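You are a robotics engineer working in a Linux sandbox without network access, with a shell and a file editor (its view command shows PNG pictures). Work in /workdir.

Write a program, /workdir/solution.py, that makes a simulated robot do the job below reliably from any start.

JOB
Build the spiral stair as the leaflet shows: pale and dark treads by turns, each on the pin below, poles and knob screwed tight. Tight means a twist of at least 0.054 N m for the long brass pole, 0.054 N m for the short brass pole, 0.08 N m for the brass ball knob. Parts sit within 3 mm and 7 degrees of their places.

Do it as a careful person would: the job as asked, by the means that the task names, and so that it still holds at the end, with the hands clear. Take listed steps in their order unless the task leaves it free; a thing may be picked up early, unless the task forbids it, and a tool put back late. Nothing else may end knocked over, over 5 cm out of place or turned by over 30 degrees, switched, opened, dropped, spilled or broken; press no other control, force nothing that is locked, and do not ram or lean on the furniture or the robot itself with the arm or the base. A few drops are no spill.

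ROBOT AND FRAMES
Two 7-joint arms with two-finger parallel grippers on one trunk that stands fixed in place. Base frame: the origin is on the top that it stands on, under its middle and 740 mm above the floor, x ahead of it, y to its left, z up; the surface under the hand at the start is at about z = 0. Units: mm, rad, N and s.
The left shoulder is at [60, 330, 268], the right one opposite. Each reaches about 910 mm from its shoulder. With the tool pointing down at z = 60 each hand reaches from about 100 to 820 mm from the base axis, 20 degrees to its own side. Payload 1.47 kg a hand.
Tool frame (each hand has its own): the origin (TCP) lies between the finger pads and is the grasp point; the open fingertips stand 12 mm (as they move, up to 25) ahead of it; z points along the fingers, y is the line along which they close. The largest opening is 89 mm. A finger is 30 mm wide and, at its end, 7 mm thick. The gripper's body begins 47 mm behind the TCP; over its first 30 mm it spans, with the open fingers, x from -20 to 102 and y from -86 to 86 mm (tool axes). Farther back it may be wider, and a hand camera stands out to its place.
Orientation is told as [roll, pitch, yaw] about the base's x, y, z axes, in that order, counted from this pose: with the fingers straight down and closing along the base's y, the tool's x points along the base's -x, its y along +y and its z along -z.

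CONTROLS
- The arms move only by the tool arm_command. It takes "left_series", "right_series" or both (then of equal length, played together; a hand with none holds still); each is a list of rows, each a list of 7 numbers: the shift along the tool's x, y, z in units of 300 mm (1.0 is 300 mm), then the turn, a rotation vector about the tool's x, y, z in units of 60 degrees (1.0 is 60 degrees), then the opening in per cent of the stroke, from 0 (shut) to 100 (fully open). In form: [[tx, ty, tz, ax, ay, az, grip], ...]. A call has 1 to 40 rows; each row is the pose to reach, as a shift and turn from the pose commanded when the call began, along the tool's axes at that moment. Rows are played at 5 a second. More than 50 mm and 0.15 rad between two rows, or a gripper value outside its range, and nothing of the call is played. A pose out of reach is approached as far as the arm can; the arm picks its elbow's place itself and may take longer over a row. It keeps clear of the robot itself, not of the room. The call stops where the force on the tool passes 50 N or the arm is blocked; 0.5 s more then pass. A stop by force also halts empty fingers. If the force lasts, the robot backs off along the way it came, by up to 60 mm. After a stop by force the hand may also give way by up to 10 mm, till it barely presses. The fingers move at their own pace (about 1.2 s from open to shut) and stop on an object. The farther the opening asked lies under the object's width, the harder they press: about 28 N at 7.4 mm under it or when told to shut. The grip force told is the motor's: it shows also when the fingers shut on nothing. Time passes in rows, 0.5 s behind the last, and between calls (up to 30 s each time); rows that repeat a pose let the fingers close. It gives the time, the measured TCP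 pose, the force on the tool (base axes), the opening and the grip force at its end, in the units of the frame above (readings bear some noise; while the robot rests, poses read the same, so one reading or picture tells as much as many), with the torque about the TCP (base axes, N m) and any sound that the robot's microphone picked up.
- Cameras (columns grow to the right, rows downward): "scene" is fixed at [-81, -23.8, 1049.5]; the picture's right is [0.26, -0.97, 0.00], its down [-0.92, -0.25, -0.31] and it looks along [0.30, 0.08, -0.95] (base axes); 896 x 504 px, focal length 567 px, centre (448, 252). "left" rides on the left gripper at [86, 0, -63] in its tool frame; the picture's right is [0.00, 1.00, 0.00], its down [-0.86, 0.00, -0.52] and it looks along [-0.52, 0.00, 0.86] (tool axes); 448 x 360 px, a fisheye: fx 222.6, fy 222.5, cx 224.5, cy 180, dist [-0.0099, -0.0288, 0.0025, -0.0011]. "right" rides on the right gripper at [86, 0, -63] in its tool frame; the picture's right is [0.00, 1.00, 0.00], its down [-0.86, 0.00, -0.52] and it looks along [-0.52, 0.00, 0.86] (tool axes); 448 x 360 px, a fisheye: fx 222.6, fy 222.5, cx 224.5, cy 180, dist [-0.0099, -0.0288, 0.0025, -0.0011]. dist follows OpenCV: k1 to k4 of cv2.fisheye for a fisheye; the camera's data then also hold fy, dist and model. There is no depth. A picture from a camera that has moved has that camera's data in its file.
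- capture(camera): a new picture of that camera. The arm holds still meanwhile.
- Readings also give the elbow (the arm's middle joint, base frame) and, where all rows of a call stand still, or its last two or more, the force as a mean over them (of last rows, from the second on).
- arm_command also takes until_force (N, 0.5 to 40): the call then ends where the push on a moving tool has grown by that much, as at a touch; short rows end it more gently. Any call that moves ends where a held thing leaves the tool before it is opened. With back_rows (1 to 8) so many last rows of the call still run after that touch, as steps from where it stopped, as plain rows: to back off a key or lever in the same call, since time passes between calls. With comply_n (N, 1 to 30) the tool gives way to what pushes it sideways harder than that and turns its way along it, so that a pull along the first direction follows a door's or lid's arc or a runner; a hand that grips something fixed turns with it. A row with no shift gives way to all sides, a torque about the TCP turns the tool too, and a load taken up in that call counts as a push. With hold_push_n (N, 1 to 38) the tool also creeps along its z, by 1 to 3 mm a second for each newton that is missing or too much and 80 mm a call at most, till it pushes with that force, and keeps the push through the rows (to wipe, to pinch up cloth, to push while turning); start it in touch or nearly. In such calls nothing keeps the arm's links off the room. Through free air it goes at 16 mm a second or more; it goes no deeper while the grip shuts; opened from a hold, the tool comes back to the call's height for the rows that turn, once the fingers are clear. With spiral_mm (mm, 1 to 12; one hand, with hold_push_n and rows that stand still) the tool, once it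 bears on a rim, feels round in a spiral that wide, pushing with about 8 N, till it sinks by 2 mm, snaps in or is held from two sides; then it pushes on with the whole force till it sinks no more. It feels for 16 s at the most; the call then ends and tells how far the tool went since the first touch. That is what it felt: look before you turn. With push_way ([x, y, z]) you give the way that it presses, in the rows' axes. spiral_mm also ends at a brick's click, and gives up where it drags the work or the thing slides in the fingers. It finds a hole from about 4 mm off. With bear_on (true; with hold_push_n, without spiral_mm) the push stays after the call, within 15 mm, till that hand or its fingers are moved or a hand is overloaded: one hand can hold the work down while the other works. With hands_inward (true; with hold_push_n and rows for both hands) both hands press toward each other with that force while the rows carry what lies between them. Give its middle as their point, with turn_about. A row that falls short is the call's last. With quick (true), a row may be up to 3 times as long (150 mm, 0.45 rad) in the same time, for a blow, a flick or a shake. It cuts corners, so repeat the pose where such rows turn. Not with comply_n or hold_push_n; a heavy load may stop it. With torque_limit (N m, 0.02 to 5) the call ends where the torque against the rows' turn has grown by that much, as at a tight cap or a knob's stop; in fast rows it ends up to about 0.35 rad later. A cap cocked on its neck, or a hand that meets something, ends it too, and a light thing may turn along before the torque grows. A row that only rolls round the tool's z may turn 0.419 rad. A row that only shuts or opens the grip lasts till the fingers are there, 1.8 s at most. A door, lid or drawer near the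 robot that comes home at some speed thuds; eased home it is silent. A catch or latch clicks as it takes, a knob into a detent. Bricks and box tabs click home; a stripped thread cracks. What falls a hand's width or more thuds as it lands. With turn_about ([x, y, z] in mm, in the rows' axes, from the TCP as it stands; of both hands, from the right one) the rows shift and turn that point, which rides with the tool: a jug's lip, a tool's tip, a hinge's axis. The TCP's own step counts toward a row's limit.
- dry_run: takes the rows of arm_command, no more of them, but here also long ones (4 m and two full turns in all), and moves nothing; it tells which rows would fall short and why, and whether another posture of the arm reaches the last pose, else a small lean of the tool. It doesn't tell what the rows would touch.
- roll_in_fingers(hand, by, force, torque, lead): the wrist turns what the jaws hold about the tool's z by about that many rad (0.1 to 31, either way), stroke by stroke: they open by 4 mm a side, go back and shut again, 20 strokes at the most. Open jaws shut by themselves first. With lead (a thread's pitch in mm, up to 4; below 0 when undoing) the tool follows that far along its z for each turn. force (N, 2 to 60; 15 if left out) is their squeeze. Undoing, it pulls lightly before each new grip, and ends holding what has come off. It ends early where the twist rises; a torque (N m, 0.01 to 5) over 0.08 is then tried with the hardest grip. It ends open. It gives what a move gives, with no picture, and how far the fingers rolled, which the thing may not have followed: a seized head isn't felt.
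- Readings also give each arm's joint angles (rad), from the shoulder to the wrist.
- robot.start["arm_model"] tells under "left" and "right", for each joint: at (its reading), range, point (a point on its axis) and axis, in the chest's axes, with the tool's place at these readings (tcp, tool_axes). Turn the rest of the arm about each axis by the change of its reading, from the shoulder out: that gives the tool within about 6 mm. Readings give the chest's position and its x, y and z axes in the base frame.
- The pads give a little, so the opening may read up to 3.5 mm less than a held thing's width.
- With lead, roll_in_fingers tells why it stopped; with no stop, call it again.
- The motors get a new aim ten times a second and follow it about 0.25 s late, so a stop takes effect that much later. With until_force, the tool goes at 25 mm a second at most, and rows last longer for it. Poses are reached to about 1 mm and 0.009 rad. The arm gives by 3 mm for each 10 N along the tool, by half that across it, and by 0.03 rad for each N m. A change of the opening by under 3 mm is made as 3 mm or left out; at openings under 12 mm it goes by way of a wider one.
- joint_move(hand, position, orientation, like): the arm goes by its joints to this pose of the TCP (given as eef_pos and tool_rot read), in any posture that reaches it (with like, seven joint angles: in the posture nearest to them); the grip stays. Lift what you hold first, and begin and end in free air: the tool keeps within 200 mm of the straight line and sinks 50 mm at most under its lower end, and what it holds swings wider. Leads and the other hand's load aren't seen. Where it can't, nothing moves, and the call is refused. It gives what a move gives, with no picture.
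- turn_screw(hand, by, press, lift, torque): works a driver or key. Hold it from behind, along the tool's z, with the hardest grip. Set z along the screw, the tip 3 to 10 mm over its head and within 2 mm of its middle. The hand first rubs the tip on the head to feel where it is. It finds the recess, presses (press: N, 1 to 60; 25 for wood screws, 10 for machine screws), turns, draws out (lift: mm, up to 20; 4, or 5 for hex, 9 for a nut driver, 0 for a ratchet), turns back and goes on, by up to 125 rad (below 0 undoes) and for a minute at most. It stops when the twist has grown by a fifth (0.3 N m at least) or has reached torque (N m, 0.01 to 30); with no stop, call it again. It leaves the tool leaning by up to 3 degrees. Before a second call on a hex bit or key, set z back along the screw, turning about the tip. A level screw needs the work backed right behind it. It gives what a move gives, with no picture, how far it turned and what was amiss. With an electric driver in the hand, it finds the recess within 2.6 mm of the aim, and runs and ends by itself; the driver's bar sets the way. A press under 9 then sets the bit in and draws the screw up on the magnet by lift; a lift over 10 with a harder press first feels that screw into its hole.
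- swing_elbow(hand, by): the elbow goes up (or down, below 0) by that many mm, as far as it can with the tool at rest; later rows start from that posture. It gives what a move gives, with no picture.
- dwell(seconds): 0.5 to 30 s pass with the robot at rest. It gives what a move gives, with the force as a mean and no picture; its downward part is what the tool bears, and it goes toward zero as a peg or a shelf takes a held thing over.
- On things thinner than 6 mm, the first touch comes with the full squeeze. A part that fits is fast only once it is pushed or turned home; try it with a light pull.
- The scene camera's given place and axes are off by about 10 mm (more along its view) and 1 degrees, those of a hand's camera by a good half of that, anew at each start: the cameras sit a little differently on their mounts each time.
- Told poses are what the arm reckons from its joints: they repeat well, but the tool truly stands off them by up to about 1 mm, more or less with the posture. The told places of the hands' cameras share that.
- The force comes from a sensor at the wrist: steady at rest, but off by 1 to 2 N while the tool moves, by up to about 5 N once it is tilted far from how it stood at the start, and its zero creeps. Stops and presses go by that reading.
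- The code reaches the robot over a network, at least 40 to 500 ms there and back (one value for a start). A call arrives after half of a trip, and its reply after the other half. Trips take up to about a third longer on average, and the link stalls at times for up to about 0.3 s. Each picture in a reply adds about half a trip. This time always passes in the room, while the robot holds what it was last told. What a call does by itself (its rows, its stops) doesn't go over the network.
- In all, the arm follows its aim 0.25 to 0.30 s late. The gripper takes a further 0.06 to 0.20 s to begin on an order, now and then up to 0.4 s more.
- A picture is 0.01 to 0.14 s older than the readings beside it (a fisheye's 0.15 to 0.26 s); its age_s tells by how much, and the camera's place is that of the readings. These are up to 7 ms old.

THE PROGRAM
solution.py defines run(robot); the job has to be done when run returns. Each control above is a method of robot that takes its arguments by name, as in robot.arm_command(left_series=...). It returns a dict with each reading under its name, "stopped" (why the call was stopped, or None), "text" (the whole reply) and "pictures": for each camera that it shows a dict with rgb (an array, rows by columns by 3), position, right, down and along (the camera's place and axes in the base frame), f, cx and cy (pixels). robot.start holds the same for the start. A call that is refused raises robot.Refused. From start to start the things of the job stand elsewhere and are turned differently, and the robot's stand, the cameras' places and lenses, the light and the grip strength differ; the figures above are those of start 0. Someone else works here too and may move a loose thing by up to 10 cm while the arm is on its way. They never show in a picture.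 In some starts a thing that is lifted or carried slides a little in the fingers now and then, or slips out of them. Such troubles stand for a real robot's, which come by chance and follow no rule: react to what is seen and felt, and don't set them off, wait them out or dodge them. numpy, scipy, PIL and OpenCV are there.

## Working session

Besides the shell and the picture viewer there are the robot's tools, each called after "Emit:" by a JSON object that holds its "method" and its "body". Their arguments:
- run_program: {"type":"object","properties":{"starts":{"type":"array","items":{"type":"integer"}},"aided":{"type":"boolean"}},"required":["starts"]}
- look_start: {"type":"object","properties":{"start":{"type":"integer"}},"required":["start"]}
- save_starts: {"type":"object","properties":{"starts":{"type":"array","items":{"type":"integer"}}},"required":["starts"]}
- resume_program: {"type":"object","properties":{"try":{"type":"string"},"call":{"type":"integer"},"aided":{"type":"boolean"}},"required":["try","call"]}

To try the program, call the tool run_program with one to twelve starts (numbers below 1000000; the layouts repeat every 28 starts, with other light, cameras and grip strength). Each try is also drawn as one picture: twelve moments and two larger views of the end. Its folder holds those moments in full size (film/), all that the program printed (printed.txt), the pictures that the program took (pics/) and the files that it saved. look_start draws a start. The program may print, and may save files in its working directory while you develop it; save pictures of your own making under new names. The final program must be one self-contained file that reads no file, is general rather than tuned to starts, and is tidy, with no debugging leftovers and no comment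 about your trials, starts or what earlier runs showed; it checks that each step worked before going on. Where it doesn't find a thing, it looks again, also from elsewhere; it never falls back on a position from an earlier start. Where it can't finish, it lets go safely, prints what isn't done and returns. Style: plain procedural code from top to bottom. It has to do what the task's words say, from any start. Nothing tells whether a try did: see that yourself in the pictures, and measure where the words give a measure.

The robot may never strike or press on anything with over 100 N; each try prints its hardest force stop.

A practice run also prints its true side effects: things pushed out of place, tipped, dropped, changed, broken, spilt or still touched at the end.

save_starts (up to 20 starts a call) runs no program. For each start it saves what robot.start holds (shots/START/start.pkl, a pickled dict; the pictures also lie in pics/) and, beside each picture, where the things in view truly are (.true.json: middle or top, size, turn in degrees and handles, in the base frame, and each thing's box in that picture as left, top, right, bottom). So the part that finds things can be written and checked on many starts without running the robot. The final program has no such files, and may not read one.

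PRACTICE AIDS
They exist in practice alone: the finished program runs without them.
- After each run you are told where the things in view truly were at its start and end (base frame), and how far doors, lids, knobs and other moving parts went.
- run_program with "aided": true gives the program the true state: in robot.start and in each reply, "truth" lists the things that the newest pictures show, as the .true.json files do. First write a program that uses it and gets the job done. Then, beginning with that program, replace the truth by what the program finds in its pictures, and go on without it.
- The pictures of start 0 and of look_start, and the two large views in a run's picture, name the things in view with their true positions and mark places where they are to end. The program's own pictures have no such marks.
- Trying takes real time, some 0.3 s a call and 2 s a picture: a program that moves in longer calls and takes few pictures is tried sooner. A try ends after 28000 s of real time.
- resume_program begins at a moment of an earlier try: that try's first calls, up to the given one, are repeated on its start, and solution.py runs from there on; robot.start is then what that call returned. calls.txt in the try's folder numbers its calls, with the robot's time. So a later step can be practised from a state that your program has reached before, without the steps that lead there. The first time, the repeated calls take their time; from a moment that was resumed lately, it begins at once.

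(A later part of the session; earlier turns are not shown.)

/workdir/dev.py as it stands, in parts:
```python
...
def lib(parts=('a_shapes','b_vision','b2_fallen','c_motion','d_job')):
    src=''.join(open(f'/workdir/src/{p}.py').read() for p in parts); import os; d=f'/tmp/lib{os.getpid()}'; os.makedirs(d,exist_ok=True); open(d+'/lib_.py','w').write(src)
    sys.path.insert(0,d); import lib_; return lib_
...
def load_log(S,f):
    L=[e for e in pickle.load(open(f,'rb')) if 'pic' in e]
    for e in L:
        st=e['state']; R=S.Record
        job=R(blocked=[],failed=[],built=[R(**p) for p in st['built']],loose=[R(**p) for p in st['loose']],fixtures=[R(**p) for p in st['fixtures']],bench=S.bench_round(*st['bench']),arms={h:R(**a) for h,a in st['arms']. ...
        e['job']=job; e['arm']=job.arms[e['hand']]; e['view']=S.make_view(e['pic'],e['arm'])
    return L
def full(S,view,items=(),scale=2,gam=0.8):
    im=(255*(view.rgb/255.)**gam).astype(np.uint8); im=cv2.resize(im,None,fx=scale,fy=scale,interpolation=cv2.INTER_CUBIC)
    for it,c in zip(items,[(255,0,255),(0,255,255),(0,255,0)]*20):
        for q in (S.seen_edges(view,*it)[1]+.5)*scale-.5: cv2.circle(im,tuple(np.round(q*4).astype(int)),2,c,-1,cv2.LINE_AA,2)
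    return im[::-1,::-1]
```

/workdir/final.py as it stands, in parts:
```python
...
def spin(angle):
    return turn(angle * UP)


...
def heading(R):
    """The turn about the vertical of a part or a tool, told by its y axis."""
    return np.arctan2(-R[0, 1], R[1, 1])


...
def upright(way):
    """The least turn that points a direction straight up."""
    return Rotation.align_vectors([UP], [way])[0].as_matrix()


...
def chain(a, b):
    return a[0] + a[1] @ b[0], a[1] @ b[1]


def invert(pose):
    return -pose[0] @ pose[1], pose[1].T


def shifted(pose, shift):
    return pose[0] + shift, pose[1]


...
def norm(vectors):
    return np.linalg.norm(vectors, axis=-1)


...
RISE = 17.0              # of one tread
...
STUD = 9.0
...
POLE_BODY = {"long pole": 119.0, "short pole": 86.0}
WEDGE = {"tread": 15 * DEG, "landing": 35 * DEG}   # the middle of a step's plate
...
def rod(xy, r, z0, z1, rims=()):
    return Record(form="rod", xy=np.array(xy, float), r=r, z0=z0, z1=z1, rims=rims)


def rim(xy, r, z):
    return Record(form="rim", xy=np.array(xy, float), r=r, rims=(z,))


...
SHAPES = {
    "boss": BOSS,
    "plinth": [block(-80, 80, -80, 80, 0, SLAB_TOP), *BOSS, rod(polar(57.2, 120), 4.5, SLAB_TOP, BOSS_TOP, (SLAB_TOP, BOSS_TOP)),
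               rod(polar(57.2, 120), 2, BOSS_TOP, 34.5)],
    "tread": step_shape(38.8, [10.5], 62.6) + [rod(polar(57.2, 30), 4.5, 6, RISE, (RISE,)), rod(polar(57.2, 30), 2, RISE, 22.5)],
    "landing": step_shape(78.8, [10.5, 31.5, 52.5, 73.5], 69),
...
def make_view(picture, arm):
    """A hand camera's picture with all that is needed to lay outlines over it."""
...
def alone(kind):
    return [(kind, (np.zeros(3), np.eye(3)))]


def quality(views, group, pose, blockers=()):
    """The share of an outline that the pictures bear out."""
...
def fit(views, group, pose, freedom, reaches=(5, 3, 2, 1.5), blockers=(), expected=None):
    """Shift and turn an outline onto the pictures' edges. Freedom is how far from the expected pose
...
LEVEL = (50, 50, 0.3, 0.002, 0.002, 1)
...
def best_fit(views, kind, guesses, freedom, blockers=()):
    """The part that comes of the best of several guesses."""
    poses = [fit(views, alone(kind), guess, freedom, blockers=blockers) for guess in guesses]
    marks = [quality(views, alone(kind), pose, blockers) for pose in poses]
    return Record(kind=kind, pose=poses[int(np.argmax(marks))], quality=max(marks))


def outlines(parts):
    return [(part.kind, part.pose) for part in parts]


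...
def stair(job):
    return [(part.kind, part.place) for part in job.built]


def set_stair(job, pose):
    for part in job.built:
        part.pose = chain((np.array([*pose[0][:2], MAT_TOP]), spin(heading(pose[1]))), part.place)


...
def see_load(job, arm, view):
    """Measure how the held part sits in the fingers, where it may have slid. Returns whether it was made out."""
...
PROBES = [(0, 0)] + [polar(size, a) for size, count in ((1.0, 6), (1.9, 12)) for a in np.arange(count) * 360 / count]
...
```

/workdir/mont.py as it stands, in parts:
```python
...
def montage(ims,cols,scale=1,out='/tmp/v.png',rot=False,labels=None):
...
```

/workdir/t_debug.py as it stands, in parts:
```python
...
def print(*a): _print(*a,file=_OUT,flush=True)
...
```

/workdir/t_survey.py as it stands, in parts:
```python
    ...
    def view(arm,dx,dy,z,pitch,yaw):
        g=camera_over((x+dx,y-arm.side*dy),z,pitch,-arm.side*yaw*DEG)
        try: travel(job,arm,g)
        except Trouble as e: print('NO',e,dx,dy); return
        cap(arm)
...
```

```bash
cd /workdir && cat > ent.py <<'EOF'
import re,glob,sys,ast,numpy as np
for kind in ('long pole','short pole','knob'):
    print('==',kind)
    rows=[]
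    for f in sorted(glob.glob('runs/03[1-9]_start*/debug.txt')+glob.glob('runs/04*_start*/debug.txt')):
        cur=None; feels=[]; on=False
        for l in open(f):
            m=re.search(r'choose ([a-z ]+?)( \d+)?:',l)
            if m: cur=m.group(1); on=False
            if cur!=kind: continue
            if 'line_up' in l: on=True; feels=[]
            m=re.search(r'feel (\w+) off (\[.*?\]) F(\[.*?\])',l)
            if m and on: feels.append((ast.literal_eval(m.group(2)),ast.literal_eval(m.group(3))))
            if on and ('roll_in' in l or 'does not go' in l):
                on=False
                if feels: rows.append((f.split('/')[1],len(feels),round(feels[-1][0][2]+1,1),round(float(np.hypot(*feels[-1][1][:2])),1),'' if 'torque asked' in l else 'X'))
    print(len(rows),'probes',np.bincount([r[1] for r in rows]))
    print('height',np.round(np.percentile([r[2] for r in rows if not r[4]],[0,10,50,90,100]),1),'side',np.round(np.percentile([r[3] for r in rows if not r[4]],[0,10,50,90,100]),1))
    print([r for r in rows if r[3]>3 or r[4] or r[1]>3])
EOF
python ent.py; awk '/choose long pole/,/long pole is on/' runs/040_start134/debug.txt | cut -c1-150 | head -34
```

```text
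== long pole
73 probes [ 0 64  1  0  3  0  1  0  1  0  0  0  0  1  0  0  0  0  0  1  1]
height [2.1 2.8 3.3 4.3 7.3] side [0.  0.3 1.  2.6 3.4]
[('031_start54', 13, 7.3, 0.6, ''), ('032_start30', 20, 13.2, 0.3, 'X'), ('032_start30', 4, 7.0, 0.4, ''), ('034_start61', 4, 7.2, 0.9, ''), ('038_start118', 6, 6.6, 2.8, ''), ('039_start119', 4, 6.1, 0.0, ''), ('040_start134', 19, 7.8, 1.6, 'X'), ('040_start134', 8, 7.2, 1.1, ''), ('040_start142', 1, 3.5, 3.1, ''), ('040_start144', 1, 3.9, 3.4, '')]
== short pole
70 probes [ 0 52  0  8  6  2  0  0  0  1  1]
height [2.7 3.1 3.7 4.4 7.4] side [0.1 0.5 1.6 3.8 5.6]
[('031_start44', 4, 3.3, 1.2, ''), ('032_start33', 1, 4.3, 4.2, ''), ('032_start66', 1, 2.7, 3.9, ''), ('034_start33', 1, 4.2, 4.2, ''), ('034_start58', 3, 3.9, 3.6, ''), ('034_start61', 3, 7.4, 3.5, ''), ('034_start73', 1, 3.6, 4.4, ''), ('034_start74', 4, 3.9, 2.5, ''), ('034_start83', 1, 4.2, 3.5, ''), ('038_start113', 1, 3.3, 5.6, ''), ('038_start114', 1, 3.0, 3.8, ''), ('038_start118', 4, 3.8, 1.2, ''), ('038_start119', 5, 4.1, 4.2, ''), ('038_start121', 4, 3.6, 2.3, ''), ('039_start112', 1, 3.4, 4.4, ''), ('039_start124', 4, 4.6, 0.5, ''), ('039_start127', 1, 3.7, 3.8, ''), ('039_start129', 9, 3.9, 0.7, ''), ('040_start134', 5, 6.4, 1.9, ''), ('040_start135', 10, 3.2, 0.4, ''), ('040_start139', 1, 3.3, 3.6, ''), ('040_start141', 1, 3.9, 3.7, ''), ('040_start143', 4, 4.1, 1.8, '')]
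== knob
68 probes [ 0 59  1  1  3  2  0  0  0  0  0  0  0  1  1]
height [5.2 6.7 7.  7.4 7.8] side [0.1 0.7 1.6 3.1 5. ]
[('031_start42', 4, 6.9, 3.0, ''), ('031_start48', 1, 6.7, 3.8, ''), ('031_start53', 1, 6.8, 5.0, ''), ('032_start28', 4, 7.3, 3.2, ''), ('032_start30', 5, 7.4, 1.9, ''), ('032_start36', 1, 7.2, 3.4, ''), ('032_start59', 3, 6.7, 3.8, ''), ('032_start60', 1, 6.8, 3.5, ''), ('034_start57', 2, 7.4, 4.1, ''), ('034_start58', 13, 6.9, 1.8, ''), ('034_start83', 4, 7.4, 1.9, ''), ('038_start122', 5, 6.9, 0.9, ''), ('039_start130', 14, 7.2, 2.5, ''), ('040_start141', 1, 7.1, 6.2, 'X')]
  [51] choose long pole: [438.6, 265.0, 9.9] y-0.0 l0.1 0.2s left y30 l0 w12
  [64] pick_up [438.6, 265.9, 9.9] y-0.0 l0.1 q0.64 w11.9
  [67] see_load q0.65/0.72 d[0.5, -0.2, -3.6] r[0.5, 0.3, 0.0] w11.9
  [67] line_up stair [326.2, -78.8, 10.0] y-0.0 l0.0 axis [325.4, -79.3, 39.0] tool [325.5, -79.9, 145.9] y30.0 l179.6
  [71] feel True off [0.2, -0.1, 5.7] F[-0.5, 0.6, -1.2] w11.9
  [74] feel True off [-1.2, 0.6, 5.6] F[-2.4, 1.9, -0.8] w11.9
  [77] feel True off [0.4, 0.3, 5.6] F[-2.2, 2.0, -0.8] w11.6
  [80] feel True off [0.9, 0.3, 5.5] F[0.3, 2.2, -1.1] w11.6
  [83] feel True off [0.1, 0.9, 5.7] F[-0.6, 3.4, 1.4] w11.6
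  [86] feel True off [-0.1, -1.3, 5.7] F[-1.0, 3.0, -4.3] w11.6
  [89] feel True off [0.4, -0.4, 5.9] F[-0.2, 0.9, -2.7] w11.6
  [92] feel True off [-1.0, 0.3, 6.1] F[-2.6, 3.1, -3.8] w11.6
  [95] feel True off [-0.1, -0.7, 6.2] F[-2.2, 3.2, -3.8] w11.6
  [98] feel True off [0.6, 0.7, 6.6] F[-1.5, 3.5, -4.3] w11.6
  [101] feel True off [0.4, 0.1, 6.1] F[-1.2, 3.4, -3.6] w11.6
  [104] feel True off [-0.6, -0.1, 6.2] F[-1.7, 2.3, -3.8] w11.6
  [107] feel True off [0.0, -0.2, 6.5] F[-2.1, 2.6, -3.5] w11.6
  [110] feel True off [-0.3, 0.4, 6.6] F[-2.1, 3.1, -4.0] w11.6
  [113] feel True off [1.2, -0.3, 6.3] F[-1.7, 3.8, -3.4] w11.6
  [116] feel True off [-0.6, 0.0, 6.7] F[-0.5, 0.8, -2.7] w11.6
  [119] feel True off [-0.0, -0.0, 6.8] F[-1.5, 3.4, -4.2] w11.6
  [122] feel True off [-0.2, 0.0, 7.3] F[-1.5, 3.7, -3.8] w11.6
  [125] feel True off [0.1, 0.0, 6.8] F[-0.4, 1.5, -3.3] w11.6
long pole: it does not go on; lining it up again
  [131] see_load q0.66/0.65 d[0.4, -0.2, 0.9] r[-0.1, -0.1, -0.0] w11.6
  [131] line_up stair [326.8, -78.3, 10.0] y-0.6 l0.0 axis [326.2, -78.8, 39.0] tool [326.7, -78.8, 146.8] y30.1 l179.7
  [135] feel True off [-0.5, -0.5, 6.2] F[-1.9, 0.2, 0.0] w11.6
  [138] feel True off [-1.1, 1.0, 6.1] F[-2.8, 1.2, -1.2] w11.6
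  [141] feel True off [1.3, -0.0, 9.9] F[-0.3, 0.6, -1.4] w11.6
  [144] feel True off [0.1, 0.5, 6.1] F[0.1, 0.8, 0.1] w11.6
  [147] feel True off [0.6, -0.2, 10.2] F[0.0, 0.6, -1.1] w11.6
  [150] feel True off [-0.7, -0.5, 11.9] F[0.1, 0.0, 0.6] w11.6
  [153] feel True off [0.1, -0.8, 12.0] F[0.2, 0.1, 0.8] w11.6
  [156] feel True off [-0.6, 1.2, 6.2] F[-0.8, 0.7, 0.2] w11.6
```

```bash
cd /workdir && cat show.py | head -30; python show.py 040_start141:589 040_start134:71 2>&1 | tail -3
```

```text
"""show.py run n1 n2 ... : the logged views with what the program believed next"""
import sys; sys.path.insert(0,'/workdir')
from dev import *
S=lib(); from lib_ import *
def tt(e): return e['truth']['things'] if isinstance(e['truth'],dict) else (e['truth'] or [])
ims=[];lab=[]
for spec in sys.argv[1:]:
    r,ns=spec.split(':'); L=load_log(S,f'/workdir/runs/{r}/log.pkl')
    for n in ns.split(','):
        e=min(L,key=lambda e:abs(e['n']-int(n))); job=e['job']; arm=e['arm']; v=e['view']
        items=[(alone(p.kind),p.pose) for p in job.loose if norm(p.pose[0][:2]-arm.pose[0][:2])<120 and p.kind!=arm.held]
        if arm.held: items=[(alone(arm.held),chain(arm.pose,arm.in_hand))]
        im=full(S,v,items,scale=3); im=im[150:750,372:972]; ims.append(np.ascontiguousarray(im)); lab.append(f"{r[-7:]} {e['n']} {e['where'][-2]}")
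        print(r,e['n'],e['where'][-2],np.round(arm.pose[0]),[(t['name'][:9],t['centre'],t['yaw'],t['tilt']) for t in tt(e) if 'tilt' in t and norm(np.array(t['centre'][:2])-arm.pose[0][:2])<70][:3])
montage(ims,3,0.75 if len(ims)>2 else 1,labels=lab)
040_start141 589 line_up [ 348. -130.  298.] [('pale mapl', [325.0, -97.0, 240.0], 61.0, 2), ('dark waln', [292.0, -129.0, 88.0], 150.0, 1), ('pale mapl', [353.0, -113.0, 206.0], 1.0, 1)]
040_start134 67 line_up [343. -69. 168.] [('long bras', [343.0, -69.0, 122.0], 90.0, 0), ('slate pli', [325.0, -80.0, 29.0], -90.0, 0)]
```

View /tmp/v.png

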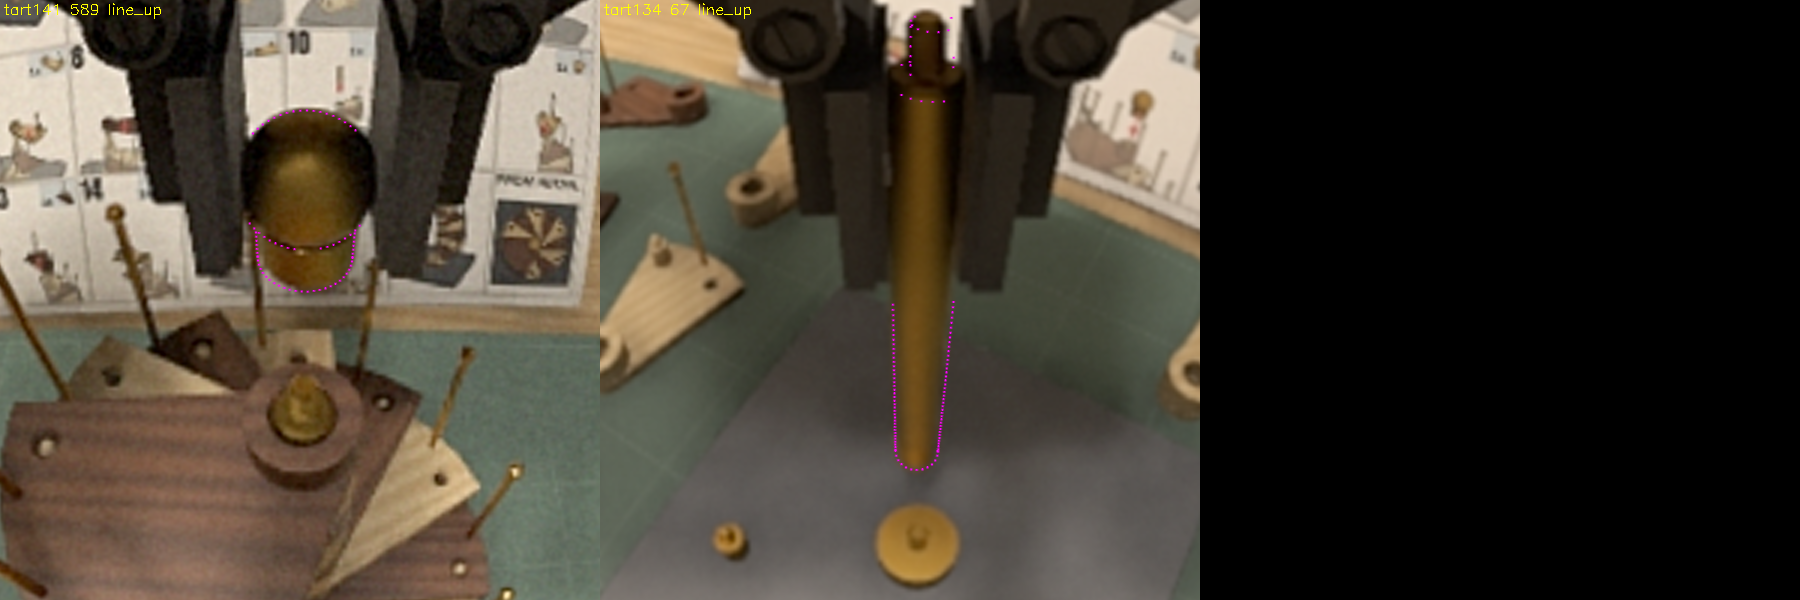

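```bash
cd /workdir && cat dev.py | head -50; cat > lu.py <<'EOF'
import sys; sys.path.insert(0,'/workdir')
from dev import *
S=lib(); from lib_ import *
ims=[];lab=[]
for spec in sys.argv[1:]:
    r,n=spec.split(':'); L=load_log(S,f'/workdir/runs/{r}/log.pkl')
    e=min(L,key=lambda e:abs(e['n']-int(n))); job=e['job']; arm=e['arm']; view=e['view']
    blockers=[(arm.held,chain(view.tool,arm.in_hand))]
    print('prior',np.round(job.built[0].pose[0],1),'tool',np.round(view.tool[0],1),'mount',np.round(arm.mount,3))
    pose=fit([view],stair(job),job.built[0].pose,LEVEL,blockers=blockers); set_stair(job,pose)
    top=[p for p in job.built if p.kind not in WEDGE][-1]
    blockers+=outlines(p for p in job.built if p is not top)
    axis=fit([view],alone(top.kind.replace('plinth','boss')),top.pose,(2,2,.01,1e-4,1e-4,1e-4),(3,2,1.5),blockers)
    print('stair',np.round(pose[0],1),'axis',np.round(axis[0],1),[t['centre'] for t in e['truth'] if 'pole' in t['name']])
    im=full(S,view,[(alone(top.kind),axis),(alone(job.built[-1].kind),job.built[-1].pose)],scale=5); ims.append(np.ascontiguousarray(im[600:1300,770:1470])); lab.append(spec)
montage(ims,2,1,labels=lab)
EOF
python lu.py 040_start141:589 039_start130:$(grep line_up runs/039_start130/debug.txt | tail -1 | grep -o '\[[0-9]*\]' | head -1 | tr -d '[]')
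```

```text
import sys,glob,pickle,time,types,numpy as np,cv2
sys.path.insert(0,'/workdir')
from mont import montage
def lib(parts=('a_shapes','b_vision','b2_fallen','c_motion','d_job')):
    src=''.join(open(f'/workdir/src/{p}.py').read() for p in parts); import os; d=f'/tmp/lib{os.getpid()}'; os.makedirs(d,exist_ok=True); open(d+'/lib_.py','w').write(src)
    sys.path.insert(0,d); import lib_; return lib_
def load_survey(S,f):
    D,T=pickle.load(open(f,'rb')); arms={h:S.Record(name=h,mount=np.zeros(6)) for h in S.HANDS}; V=[]
    for d in D:
        a=arms[d['hand']]; a.pose=d['tool']; a.width=d['width']; V.append(S.make_view(d['pic'],a))
    return V,T,arms
def draw(S,view,items,scale=3,pad=14,size=None,gam=0.8,centre=None):
    """items: list of (group,pose[,blockers])"""
    U=[S.seen_edges(view,*it)[1] for it in items]; uv=np.vstack(U)
    if not len(uv): return np.zeros((10,10,3),np.uint8)
    lo=np.maximum(uv.min(0)-pad,0).astype(int); hi=np.minimum(uv.max(0)+pad,[448,360]).astype(int)
    im=(255*(view.rgb[lo[1]:hi[1],lo[0]:hi[0]]/255.)**gam).astype(np.uint8)
    if size: scale=size/max(im.shape[:2])
    im=cv2.resize(im,None,fx=scale,fy=scale,interpolation=cv2.INTER_CUBIC)
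    for u,c in zip(U,[(255,0,255),(0,255,255),(0,255,0)]*20):
        for q in (u-lo+.5)*scale-.5: cv2.circle(im,tuple(np.round(q*4).astype(int)),3,c,-1,cv2.LINE_AA,2)
    return im[::-1,::-1]
def load_log(S,f):
    L=[e for e in pickle.load(open(f,'rb')) if 'pic' in e]
    for e in L:
        st=e['state']; R=S.Record
        job=R(blocked=[],failed=[],built=[R(**p) for p in st['built']],loose=[R(**p) for p in st['loose']],fixtures=[R(**p) for p in st['fixtures']],bench=S.bench_round(*st['bench']),arms={h:R(**a) for h,a in st['arms'].items()})
        e['job']=job; e['arm']=job.arms[e['hand']]; e['view']=S.make_view(e['pic'],e['arm'])
    return L
def full(S,view,items=(),scale=2,gam=0.8):
    im=(255*(view.rgb/255.)**gam).astype(np.uint8); im=cv2.resize(im,None,fx=scale,fy=scale,interpolation=cv2.INTER_CUBIC)
    for it,c in zip(items,[(255,0,255),(0,255,255),(0,255,0)]*20):
        for q in (S.seen_edges(view,*it)[1]+.5)*scale-.5: cv2.circle(im,tuple(np.round(q*4).astype(int)),2,c,-1,cv2.LINE_AA,2)
    return im[::-1,::-1]
prior [ 325.5 -130.2   10. ] tool [ 347.5 -129.6  297.5] mount [ 0.019 -2.698  3.923 -0.006  0.009 -0.004]
stair [ 322.6 -128.     9.5] axis [ 322.3 -127.2  158. ] [[324.0, -129.0, 103.0], [324.0, -129.0, 206.0]]
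prior [323.9  19.   10. ] tool [346.   19.2 296.7] mount [4.857e+00 4.151e+00 9.530e-01 5.000e-03 1.000e-03 4.000e-03]
stair [326.6  20.5   9.6] axis [325.4  21.6 158. ] [[325.0, 20.0, 103.0], [325.0, 20.0, 206.0]]
```

View /tmp/v.png

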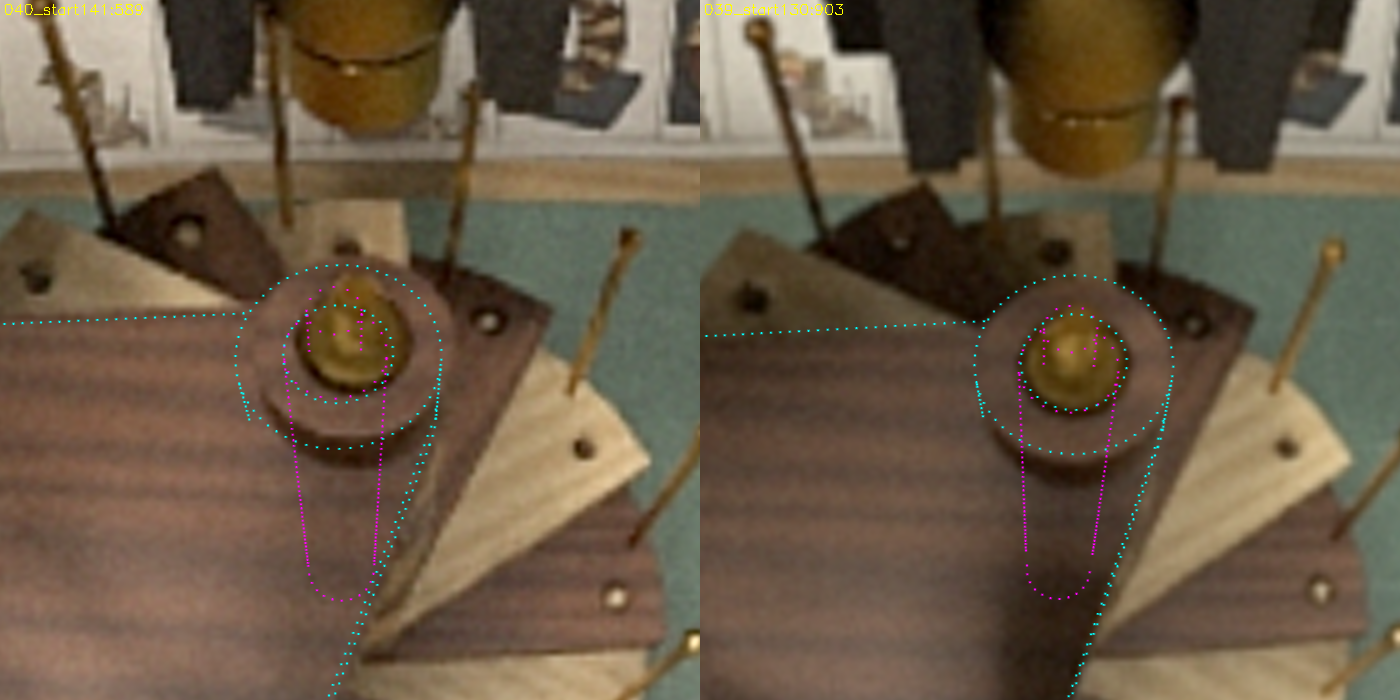

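```bash
cd /workdir && cat > lu2.py <<'EOF'
import sys,re,ast; sys.path.insert(0,'/workdir')
from dev import *
S=lib(); from lib_ import *
import os
if not os.path.exists('/tmp/lineups.pkl'):
    out=[]
    for d in sorted(glob.glob('runs/03[2-9]_start*')+glob.glob('runs/04*_start*')):
        if not os.path.exists(d+'/log.pkl'): continue
        L={e['n']:e for e in pickle.load(open(d+'/log.pkl','rb')) if 'pic' in e and e['where'][-2]=='line_up'}
        cur=None
        for l in open(d+'/debug.txt'):
            m=re.search(r'\[(\d+)\] line_up .* axis (\[.*?\])',l)
            if m: cur=dict(run=d[5:],n=int(m.group(1)),axis=np.array(ast.literal_eval(m.group(2))),feels=[]); continue
            m=re.search(r'feel (\w+) off (\[.*?\]) F(\[.*?\])',l)
            if m and cur: cur['feels'].append((ast.literal_eval(m.group(2)),ast.literal_eval(m.group(3))))
            if cur and 'roll_in' in l:
                k=len(cur['feels'])-1
                if 0<=k<19 and cur['n'] in L:
                    off,F=cur['feels'][-1]; e=L[cur['n']]
                    out.append(dict(run=cur['run'],e=e,k=k,axis=cur['axis'],h=off[2]+1,ref=cur['axis'][:2]+PROBES[k]+np.array(off[:2])+np.array(F[:2])/2.5))
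                cur=None
    pickle.dump(out,open('/tmp/lineups.pkl','wb'))
D=pickle.load(open('/tmp/lineups.pkl','rb'))
def mk(d):
    st=d['e']['state']; R=Record
    job=R(built=[R(**p) for p in st['built']],arms={h:R(**a) for h,a in st['arms'].items()}); arm=job.arms[d['e']['hand']]
    return job,arm,make_view(d['e']['pic'],arm)
SHAPES['hub']=[rod((0,0),12,6,RISE,(RISE,)),rim((0,0),6.4,RISE)]
I=(np.zeros(3),np.eye(3))
def variants(job,arm,view):
    blockers=[(arm.held,chain(view.tool,arm.in_hand))]; res={}
    prior=job.built[0].pose
    pose=fit([view],stair(job),prior,LEVEL,blockers=blockers); set_stair(job,pose)
    top=[p for p in job.built if p.kind not in WEDGE][-1]; last=job.built[-1]; kind=top.kind.replace('plinth','boss')
    bl=blockers+outlines(p for p in job.built if p is not top)
    res['old']=fit([view],alone(kind),top.pose,(2,2,.01,1e-4,1e-4,1e-4),(3,2,1.5),bl)[0]
    G=[shifted(top.pose,[x,y,0]) for x,y in product((0,-2,2),repeat=2)]
    def multi(group,bl,fr=(2,2,.01,1e-4,1e-4,1e-4)):
        P=[fit([view],group,g,fr,(3,2,1.5),bl) for g in G]; return max(P,key=lambda p:quality([view],group,p,bl))[0]
    res['multi']=multi(alone(kind),bl)
    if last is not top:
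        rel=chain(invert(top.pose),last.pose); bl2=blockers+outlines(p for p in job.built if p is not top and p is not last)
        res['hub']=multi([(kind,I),('hub',rel)],bl2)
        res['step']=multi([(kind,I),(last.kind,rel)],bl2,(2,2,.01,1e-4,1e-4,.03))
    return res
E={}
for d in D:
    job,arm,view=mk(d)
    if arm.held=='long pole': continue
    for k,v in variants(job,arm,view).items(): E.setdefault((arm.held,k),[]).append(((v[:2]-d['ref'])@spin(heading(view.tool[1]))[:2,:2],d['run']))
for k,v in E.items():
    a=np.array([x[0] for x in v]); r=norm(a)
    print(k,len(v),'mean',np.round(a.mean(0),2),'sd',np.round(a.std(0),2),'r50/90/100',np.round(np.percentile(r,[50,90,100]),2),[v[i][1] for i in np.argsort(-r)[:2]])
EOF
time python lu2.py
```

```text
('short pole', 'old') 60 mean [-0.64  0.29] sd [1.12 1.47] r50/90/100 [1.72 2.96 4.09] ['034_start58', '032_start33']
('short pole', 'multi') 60 mean [-2.26  0.2 ] sd [1.59 1.69] r50/90/100 [2.71 5.   5.76] ['040_start141', '034_start33']
('short pole', 'hub') 60 mean [-1.56  0.22] sd [0.9  0.75] r50/90/100 [1.72 2.73 3.8 ] ['034_start58', '039_start127']
('short pole', 'step') 60 mean [-1.31  0.15] sd [0.94 0.81] r50/90/100 [1.63 2.76 3.65] ['034_start58', '039_start127']
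('knob', 'old') 58 mean [0.17 0.3 ] sd [1.23 1.02] r50/90/100 [1.36 2.51 3.42] ['040_start141', '032_start59']
('knob', 'multi') 58 mean [-0.67  0.07] sd [1.45 1.51] r50/90/100 [1.49 3.68 5.48] ['039_start119', '034_start57']
('knob', 'hub') 58 mean [ 0.21 -0.  ] sd [0.92 0.87] r50/90/100 [0.98 2.   2.93] ['032_start59', '038_start120']
('knob', 'step') 58 mean [0.21 0.25] sd [0.92 0.88] r50/90/100 [1.   2.03 2.69] ['032_start59', '038_start120']
real	2m1.710s
user	1m57.370s
sys	0m1.858s
```

```bash
cd /workdir && python - <<'EOF'
s=open('lu2.py').read()
s=s[:s.index('E={}')]+'''
E={}
for d in D:
    job,arm,view=mk(d); H=spin(heading(view.tool[1]))[:2,:2]
    T=[t for t in d['e']['truth'] if ('plinth' in t['name'] or 'pole' in t['name']) and norm(np.array(t['centre'][:2])-d['axis'][:2])<6]
    if not T: continue
    true=np.mean([t['centre'][:2] for t in T],0)
    E.setdefault((arm.held,'ref-true'),[]).append((d['ref']-true)@H)
    E.setdefault((arm.held,'old-true'),[]).append((d['axis'][:2]-true)@H)
    before=arm.in_hand; arm.held=Record(kind=arm.held); see_load(job,arm,view); kind=arm.held=arm.held.kind
    E.setdefault((kind,'inhand change'),[]).append(arm.in_hand[0]-before[0])
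    E.setdefault((kind,'h, dz'),[]).append([d['h'],d['h']+(arm.in_hand[0]-before[0])[2]])
    if kind!='long pole':
        blockers=[(kind,chain(view.tool,arm.in_hand))]
        top=[p for p in job.built if p.kind not in WEDGE][-1]; last=job.built[-1]
        rel=chain(invert(top.pose),last.pose); bl=blockers+outlines(p for p in job.built if p is not top and p is not last)
        for name,group in (('hub',[(top.kind,I),('hub',rel)]),('hubonly',[('hub',rel)])):
            P=[fit([view],group,shifted(top.pose,[x,y,0]),(2,2,.01,1e-4,1e-4,1e-4),(3,2,1.5),bl) for x,y in product((0,-2,2),repeat=2)]
            p=max(P,key=lambda p:quality([view],group,p,bl))[0]
            E.setdefault((kind,name+'-true'),[]).append((p[:2]-true)@H)
            E.setdefault((kind,name+'-ref'),[]).append((p[:2]-d['ref'])@H)
for k,v in sorted(E.items()):
    a=np.array(v); print(k,len(v),'mean',np.round(a.mean(0),2),'sd',np.round(a.std(0),2),'min',np.round(a.min(0),1),'max',np.round(a.max(0),1))
'''
open('lu3.py','w').write(s)
EOF
time python lu3.py
```

```text
('knob', 'h, dz') 58 mean [6.99 6.99] sd [0.38 0.38] min [5.2 5.2] max [7.8 7.8]
('knob', 'hub-ref') 58 mean [ 0.21 -0.03] sd [0.93 0.87] min [-2. -2.] max [2.3 1.8]
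('knob', 'hub-true') 58 mean [ 0.45 -0.08] sd [0.99 0.9 ] min [-1.7 -2.1] max [2.7 1.9]
('knob', 'hubonly-ref') 58 mean [ 0.21 -0.  ] sd [0.92 0.85] min [-2.  -1.9] max [2.3 1.8]
('knob', 'hubonly-true') 58 mean [ 0.46 -0.06] sd [0.98 0.88] min [-1.7 -2. ] max [2.6 1.9]
('knob', 'inhand change') 58 mean [0. 0. 0.] sd [0. 0. 0.] min [0. 0. 0.] max [0. 0. 0.]
('knob', 'old-true') 58 mean [0.42 0.25] sd [1.41 1.03] min [-2.7 -2.5] max [4.1 2.5]
('knob', 'ref-true') 58 mean [ 0.25 -0.06] sd [0.91 0.48] min [-2.  -1.2] max [1.9 0.9]
('long pole', 'h, dz') 61 mean [3.56 3.35] sd [1.09 0.87] min [2.1 2.8] max [7.2 8.1]
('long pole', 'inhand change') 61 mean [-0.25 -0.4  -0.21] sd [0.63 0.51 0.83] min [-1.2 -1.9 -3.9] max [2.1 0.9 0.9]
('long pole', 'old-true') 61 mean [-0.02 -0.01] sd [0.82 0.76] min [-1.5 -1.6] max [1.6 1.4]
('long pole', 'ref-true') 61 mean [0.79 0.26] sd [1.02 1.15] min [-1.7 -2.7] max [2.8 2.7]
('short pole', 'h, dz') 60 mean [3.8  3.53] sd [0.73 0.37] min [2.7 3.1] max [7.4 5. ]
('short pole', 'hub-ref') 60 mean [-1.56  0.22] sd [0.89 0.75] min [-3.5 -1.4] max [1.2 2. ]
('short pole', 'hub-true') 60 mean [-0.23  0.13] sd [0.81 0.77] min [-1.5 -1.5] max [1.4 1.8]
('short pole', 'hubonly-ref') 60 mean [-1.56  0.22] sd [0.89 0.74] min [-3.5 -1.4] max [1.2 1.9]
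('short pole', 'hubonly-true') 60 mean [-0.23  0.13] sd [0.81 0.77] min [-1.5 -1.4] max [1.4 1.8]
('short pole', 'inhand change') 60 mean [-0.11 -0.03 -0.27] sd [0.51 0.48 0.66] min [-0.9 -0.9 -3.6] max [1.3 1.1 0.8]
('short pole', 'old-true') 60 mean [0.69 0.2 ] sd [1.   1.31] min [-1.3 -2.5] max [3.  2.7]
('short pole', 'ref-true') 60 mean [ 1.33 -0.09] sd [1.16 1.05] min [-0.7 -2.4] max [4.4 2. ]
real	0m47.346s
user	0m47.230s
sys	0m0.136s
```

```bash
cd /workdir
python - <<'EOF'
s=open('lu2.py').read()
s=s[:s.index('E={}')]+'''
E={}; base=dict(SHAPES)
for d in D:
    job,arm,view=mk(d); H=spin(heading(view.tool[1]))[:2,:2]; kind=arm.held
    if kind=='knob': continue
    SHAPES.update(base); before=arm.in_hand; arm.held=Record(kind=kind); see_load(job,arm,view); old=arm.in_hand
    axis=d['axis'][:2]
    if kind=='short pole':
        top=job.built[1]; last=job.built[-1]; rel=chain(invert(top.pose),last.pose); bl=[(kind,chain(view.tool,old))]; group=[('hub',rel)]
        P=[fit([view],group,shifted(top.pose,[x,y,0]),(2,2,.01,1e-4,1e-4,1e-4),(3,2,1.5),bl) for x,y in product((0,-2,2),repeat=2)]
        axis=max(P,key=lambda p:quality([view],group,p,bl))[0][:2]
    def toolxy(axis,ih):
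        load=chain(view.tool,ih); R=upright(load[1][:,2])@load[1]; return chain((np.array([*axis,0]),R),invert(ih))
    refp=toolxy(d['ref'],old)
    def note(name,ih):
        t=toolxy(axis,ih); foot=chain(refp,ih)[0][:2]   # where this estimate puts the foot when it really is on the stud
        E.setdefault((kind,name),[]).append([*((axis-foot)@H),d['h']-(ih[0]-old[0])[2]])
    note('prior',before); note('old',old)
    body=POLE_BODY[kind]
    for z0,zt in ((0,1.2),(1.2,1.2),(1.2,0.4),(2,0.4)):
        SHAPES[kind]=[rod((0,0),6,z0,body-zt,(z0,body-zt)),rod((0,0),3,body-zt,body+STUD-.6,(body+STUD-.6,))]
        r=best_fit([view],kind,[chain(view.tool,before)],(1,1,.1,.01,.01,.01)); note(f'z0 {z0} top {zt}',chain(invert(view.tool),r.pose)); E[kind,f'z0 {z0} top {zt}'][-1].append(r.quality)
for k,v in E.items():
    a=np.array(v); print(k,len(v),'mean',np.round(a.mean(0),2),'sd',np.round(a.std(0),2),'r90,100',np.round(np.percentile(norm(a[:,:2]),[90,100]),1),'hmax',np.round(np.sort(a[:,2])[-3:],1))
'''
open('lu4.py','w').write(s)
EOF
time python lu4.py
```

```text
('long pole', 'prior') 61 mean [-0.57 -0.67  3.35] sd [0.92 0.81 0.87] r90,100 [2.5 3.8] hmax [4.4 7.6 8.1]
('long pole', 'old') 61 mean [-0.82 -0.27  3.56] sd [0.65 0.77 1.09] r90,100 [2.1 2.4] hmax [7.  7.2 7.2]
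('long pole', 'z0 0 top 1.2') 61 mean [-0.95 -0.23  3.35  0.66] sd [0.69 0.76 0.86 0.06] r90,100 [2.1 2.9] hmax [4.4 7.6 8. ]
('long pole', 'z0 1.2 top 1.2') 61 mean [-0.71 -0.28  3.35  0.65] sd [0.73 0.78 0.86 0.05] r90,100 [2.2 3.2] hmax [4.4 7.6 8. ]
('long pole', 'z0 1.2 top 0.4') 61 mean [-0.54 -0.24  3.35  0.66] sd [0.8  0.76 0.86 0.04] r90,100 [2.1 4.3] hmax [4.4 7.5 8. ]
('long pole', 'z0 2 top 0.4') 61 mean [-0.4  -0.22  3.35  0.65] sd [0.88 0.77 0.86 0.06] r90,100 [2.  4.5] hmax [4.4 7.5 8. ]
('short pole', 'prior') 60 mean [-1.45  0.2   3.53] sd [1.01 0.76 0.37] r90,100 [3.4 4.3] hmax [4.6 4.7 5. ]
('short pole', 'old') 60 mean [-1.56  0.22  3.8 ] sd [0.89 0.74 0.73] r90,100 [2.7 3.8] hmax [4.7 6.4 7.4]
('short pole', 'z0 0 top 1.2') 60 mean [-1.75  0.23  3.54  0.65] sd [1.01 0.74 0.37 0.04] r90,100 [3.2 4.4] hmax [4.6 4.7 5. ]
('short pole', 'z0 1.2 top 1.2') 60 mean [-1.41  0.21  3.53  0.63] sd [1.08 0.73 0.37 0.04] r90,100 [3.2 4.2] hmax [4.6 4.7 5. ]
('short pole', 'z0 1.2 top 0.4') 60 mean [-1.18  0.2   3.53  0.65] sd [0.99 0.74 0.37 0.04] r90,100 [2.8 3.8] hmax [4.6 4.7 5. ]
('short pole', 'z0 2 top 0.4') 60 mean [-1.01  0.19  3.53  0.64] sd [1.03 0.73 0.37 0.04] r90,100 [2.7 3.6] hmax [4.6 4.7 5. ]
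real	0m17.946s
user	0m17.479s
sys	0m0.274s
```

```bash
cd /workdir && for r in 039_start112 039_start126 040_start139; do echo == $r; grep -B23 -A4 "it does not go on" runs/$r/debug.txt | python -c "
import sys,re
o=[]
for l in sys.stdin:
    m=re.search(r'feel \w+ off \[.*?, .*?, (.*?)\] F\[(.*?), (.*?), ',l)
    if m: o.append(f'{m.group(1)}({m.group(2)},{m.group(3)})')
    else:
        if o: print('   ',' '.join(o)); o=[]
        print(l.rstrip()[:170])
print('   ',' '.join(o))
"; done
```

```text
== 039_start112
    6.3(0.2,-0.4)
  [254] pick_up [279.4, -184.7, 9.9] y45.0 l0.6 q0.85 w23.6
  [260] see_load q0.84/0.84 d[-1.1, -1.2, 0.4] r[-0.4, -0.0, -0.9] w23.6
  [260] line_up stair [324.4, 21.7, 10.0] y1.2 l0.0 axis [323.1, 23.0, 124.0] tool [309.7, 28.7, 155.2] y150.6 l152.1
    6.2(0.8,0.0) 5.6(0.4,-0.6) 7.6(-0.2,-0.3) 7.5(0.2,0.2) 6.6(1.2,0.7) 6.6(1.3,0.2) 6.0(1.2,0.1) 5.2(0.4,0.1) 7.1(0.6,0.0) 7.7(0.4,0.4) 7.6(0.2,0.0) 7.6(0.5,-0.1) 7.8(0.3,0.2) 7.5(0.7,-0.1) 7.7(-0.1,0.2) 6.4(1.4,0.9) 5.7(0.9,0.6) 5.5(1.1,0.8) 5.0(0.0,0.8)
tread 6: it does not go on; lining it up again
  [323] see_load q0.83/0.83 d[0.0, -0.3, -0.2] r[0.0, -0.1, 0.2] w23.6
  [323] line_up stair [324.2, 21.8, 10.0] y1.0 l0.0 axis [323.0, 23.1, 124.0] tool [309.5, 28.6, 155.0] y150.6 l152.1
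    6.3(0.8,0.0) -0.5(1.4,-0.6)
== 039_start126
  [296] choose tread 6: [436.3, 170.2, 8.5] y-14.8 l0.4 0.4s left y-120 l28 w24
  [306] pick_up [436.0, 171.2, 9.2] y-14.8 l0.2 q0.80 w23.7
  [310] see_load q0.64/0.82 d[-0.8, -0.7, -0.8] r[0.2, 1.3, 0.5] w23.7
  [310] line_up stair [325.6, -79.2, 10.0] y1.0 l0.0 axis [326.0, -79.8, 124.0] tool [313.7, -73.5, 154.8] y151.3 l153.3
    5.6(-0.4,0.2) 6.5(-0.6,-0.4) 6.1(-0.4,-0.1) 5.3(-0.5,-0.9) 4.5(-0.3,-0.6) 5.4(-0.5,-0.3) 6.6(-1.1,0.0) 7.2(-0.1,-0.4) 6.3(-0.8,-0.3) 7.3(-0.2,0.0) 5.4(-0.2,-1.2) 5.9(-0.7,-1.5) 5.4(0.3,-1.1) 3.8(0.8,-1.4) 5.1(0.0,0.0) 6.3(-0.6,-0.1) 7.2(-0.3,-0.4) 7.5(-0.3,-0.7) 6.5(-0.4,-0.3)
tread 6: it does not go on; lining it up again
  [373] see_load q0.68/0.81 d[-0.9, 0.1, 0.7] r[-0.5, -3.2, -0.9] w23.7
  [373] line_up stair [325.8, -79.3, 10.0] y0.9 l0.0 axis [326.1, -79.5, 124.0] tool [312.6, -72.8, 155.0] y150.7 l150.1
    4.8(-0.6,-0.2) 6.1(-0.9,-1.2)
== 040_start139
    5.6(0.1,-0.7)
  [446] pick_up [317.9, 188.4, 10.0] y-0.6 l0.7 q0.82 w24.0
  [450] see_load q0.79/0.79 d[-0.0, 0.3, 0.2] r[-0.3, -0.1, -0.4] w24.0
  [450] line_up stair [322.6, 19.6, 10.0] y0.7 l0.0 axis [323.7, 19.8, 141.0] tool [310.1, 27.3, 171.6] y150.8 l151.9
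    5.5(0.6,-0.8) 4.1(0.4,-0.7) 4.4(2.0,-3.2) 8.0(1.2,-1.9) 5.9(1.4,-1.0) 6.6(3.0,0.0) 4.9(0.9,-0.3) 4.9(0.9,-0.9) 5.8(0.0,-1.5) 7.1(0.7,-1.9) 8.6(0.7,-0.4) 6.6(1.4,-1.4) 8.6(0.4,-0.6) 6.3(1.2,-0.8) 8.4(0.5,-0.4) 6.7(1.0,-0.2) 6.1(0.7,0.4) 6.5(0.6,0.3) 5.3(0.7,-0.2)
tread 7: it does not go on; lining it up again
  [514] see_load q0.46/0.78 d[-1.8, 0.5, -1.4] r[0.8, -9.0, -1.9] w23.5
  [514] line_up stair [322.4, 19.6, 10.0] y0.7 l0.0 axis [323.7, 19.6, 141.0] tool [308.7, 29.1, 168.7] y148.7 l143.0
    5.7(-0.1,0.1) 5.9(0.3,-0.3)
```

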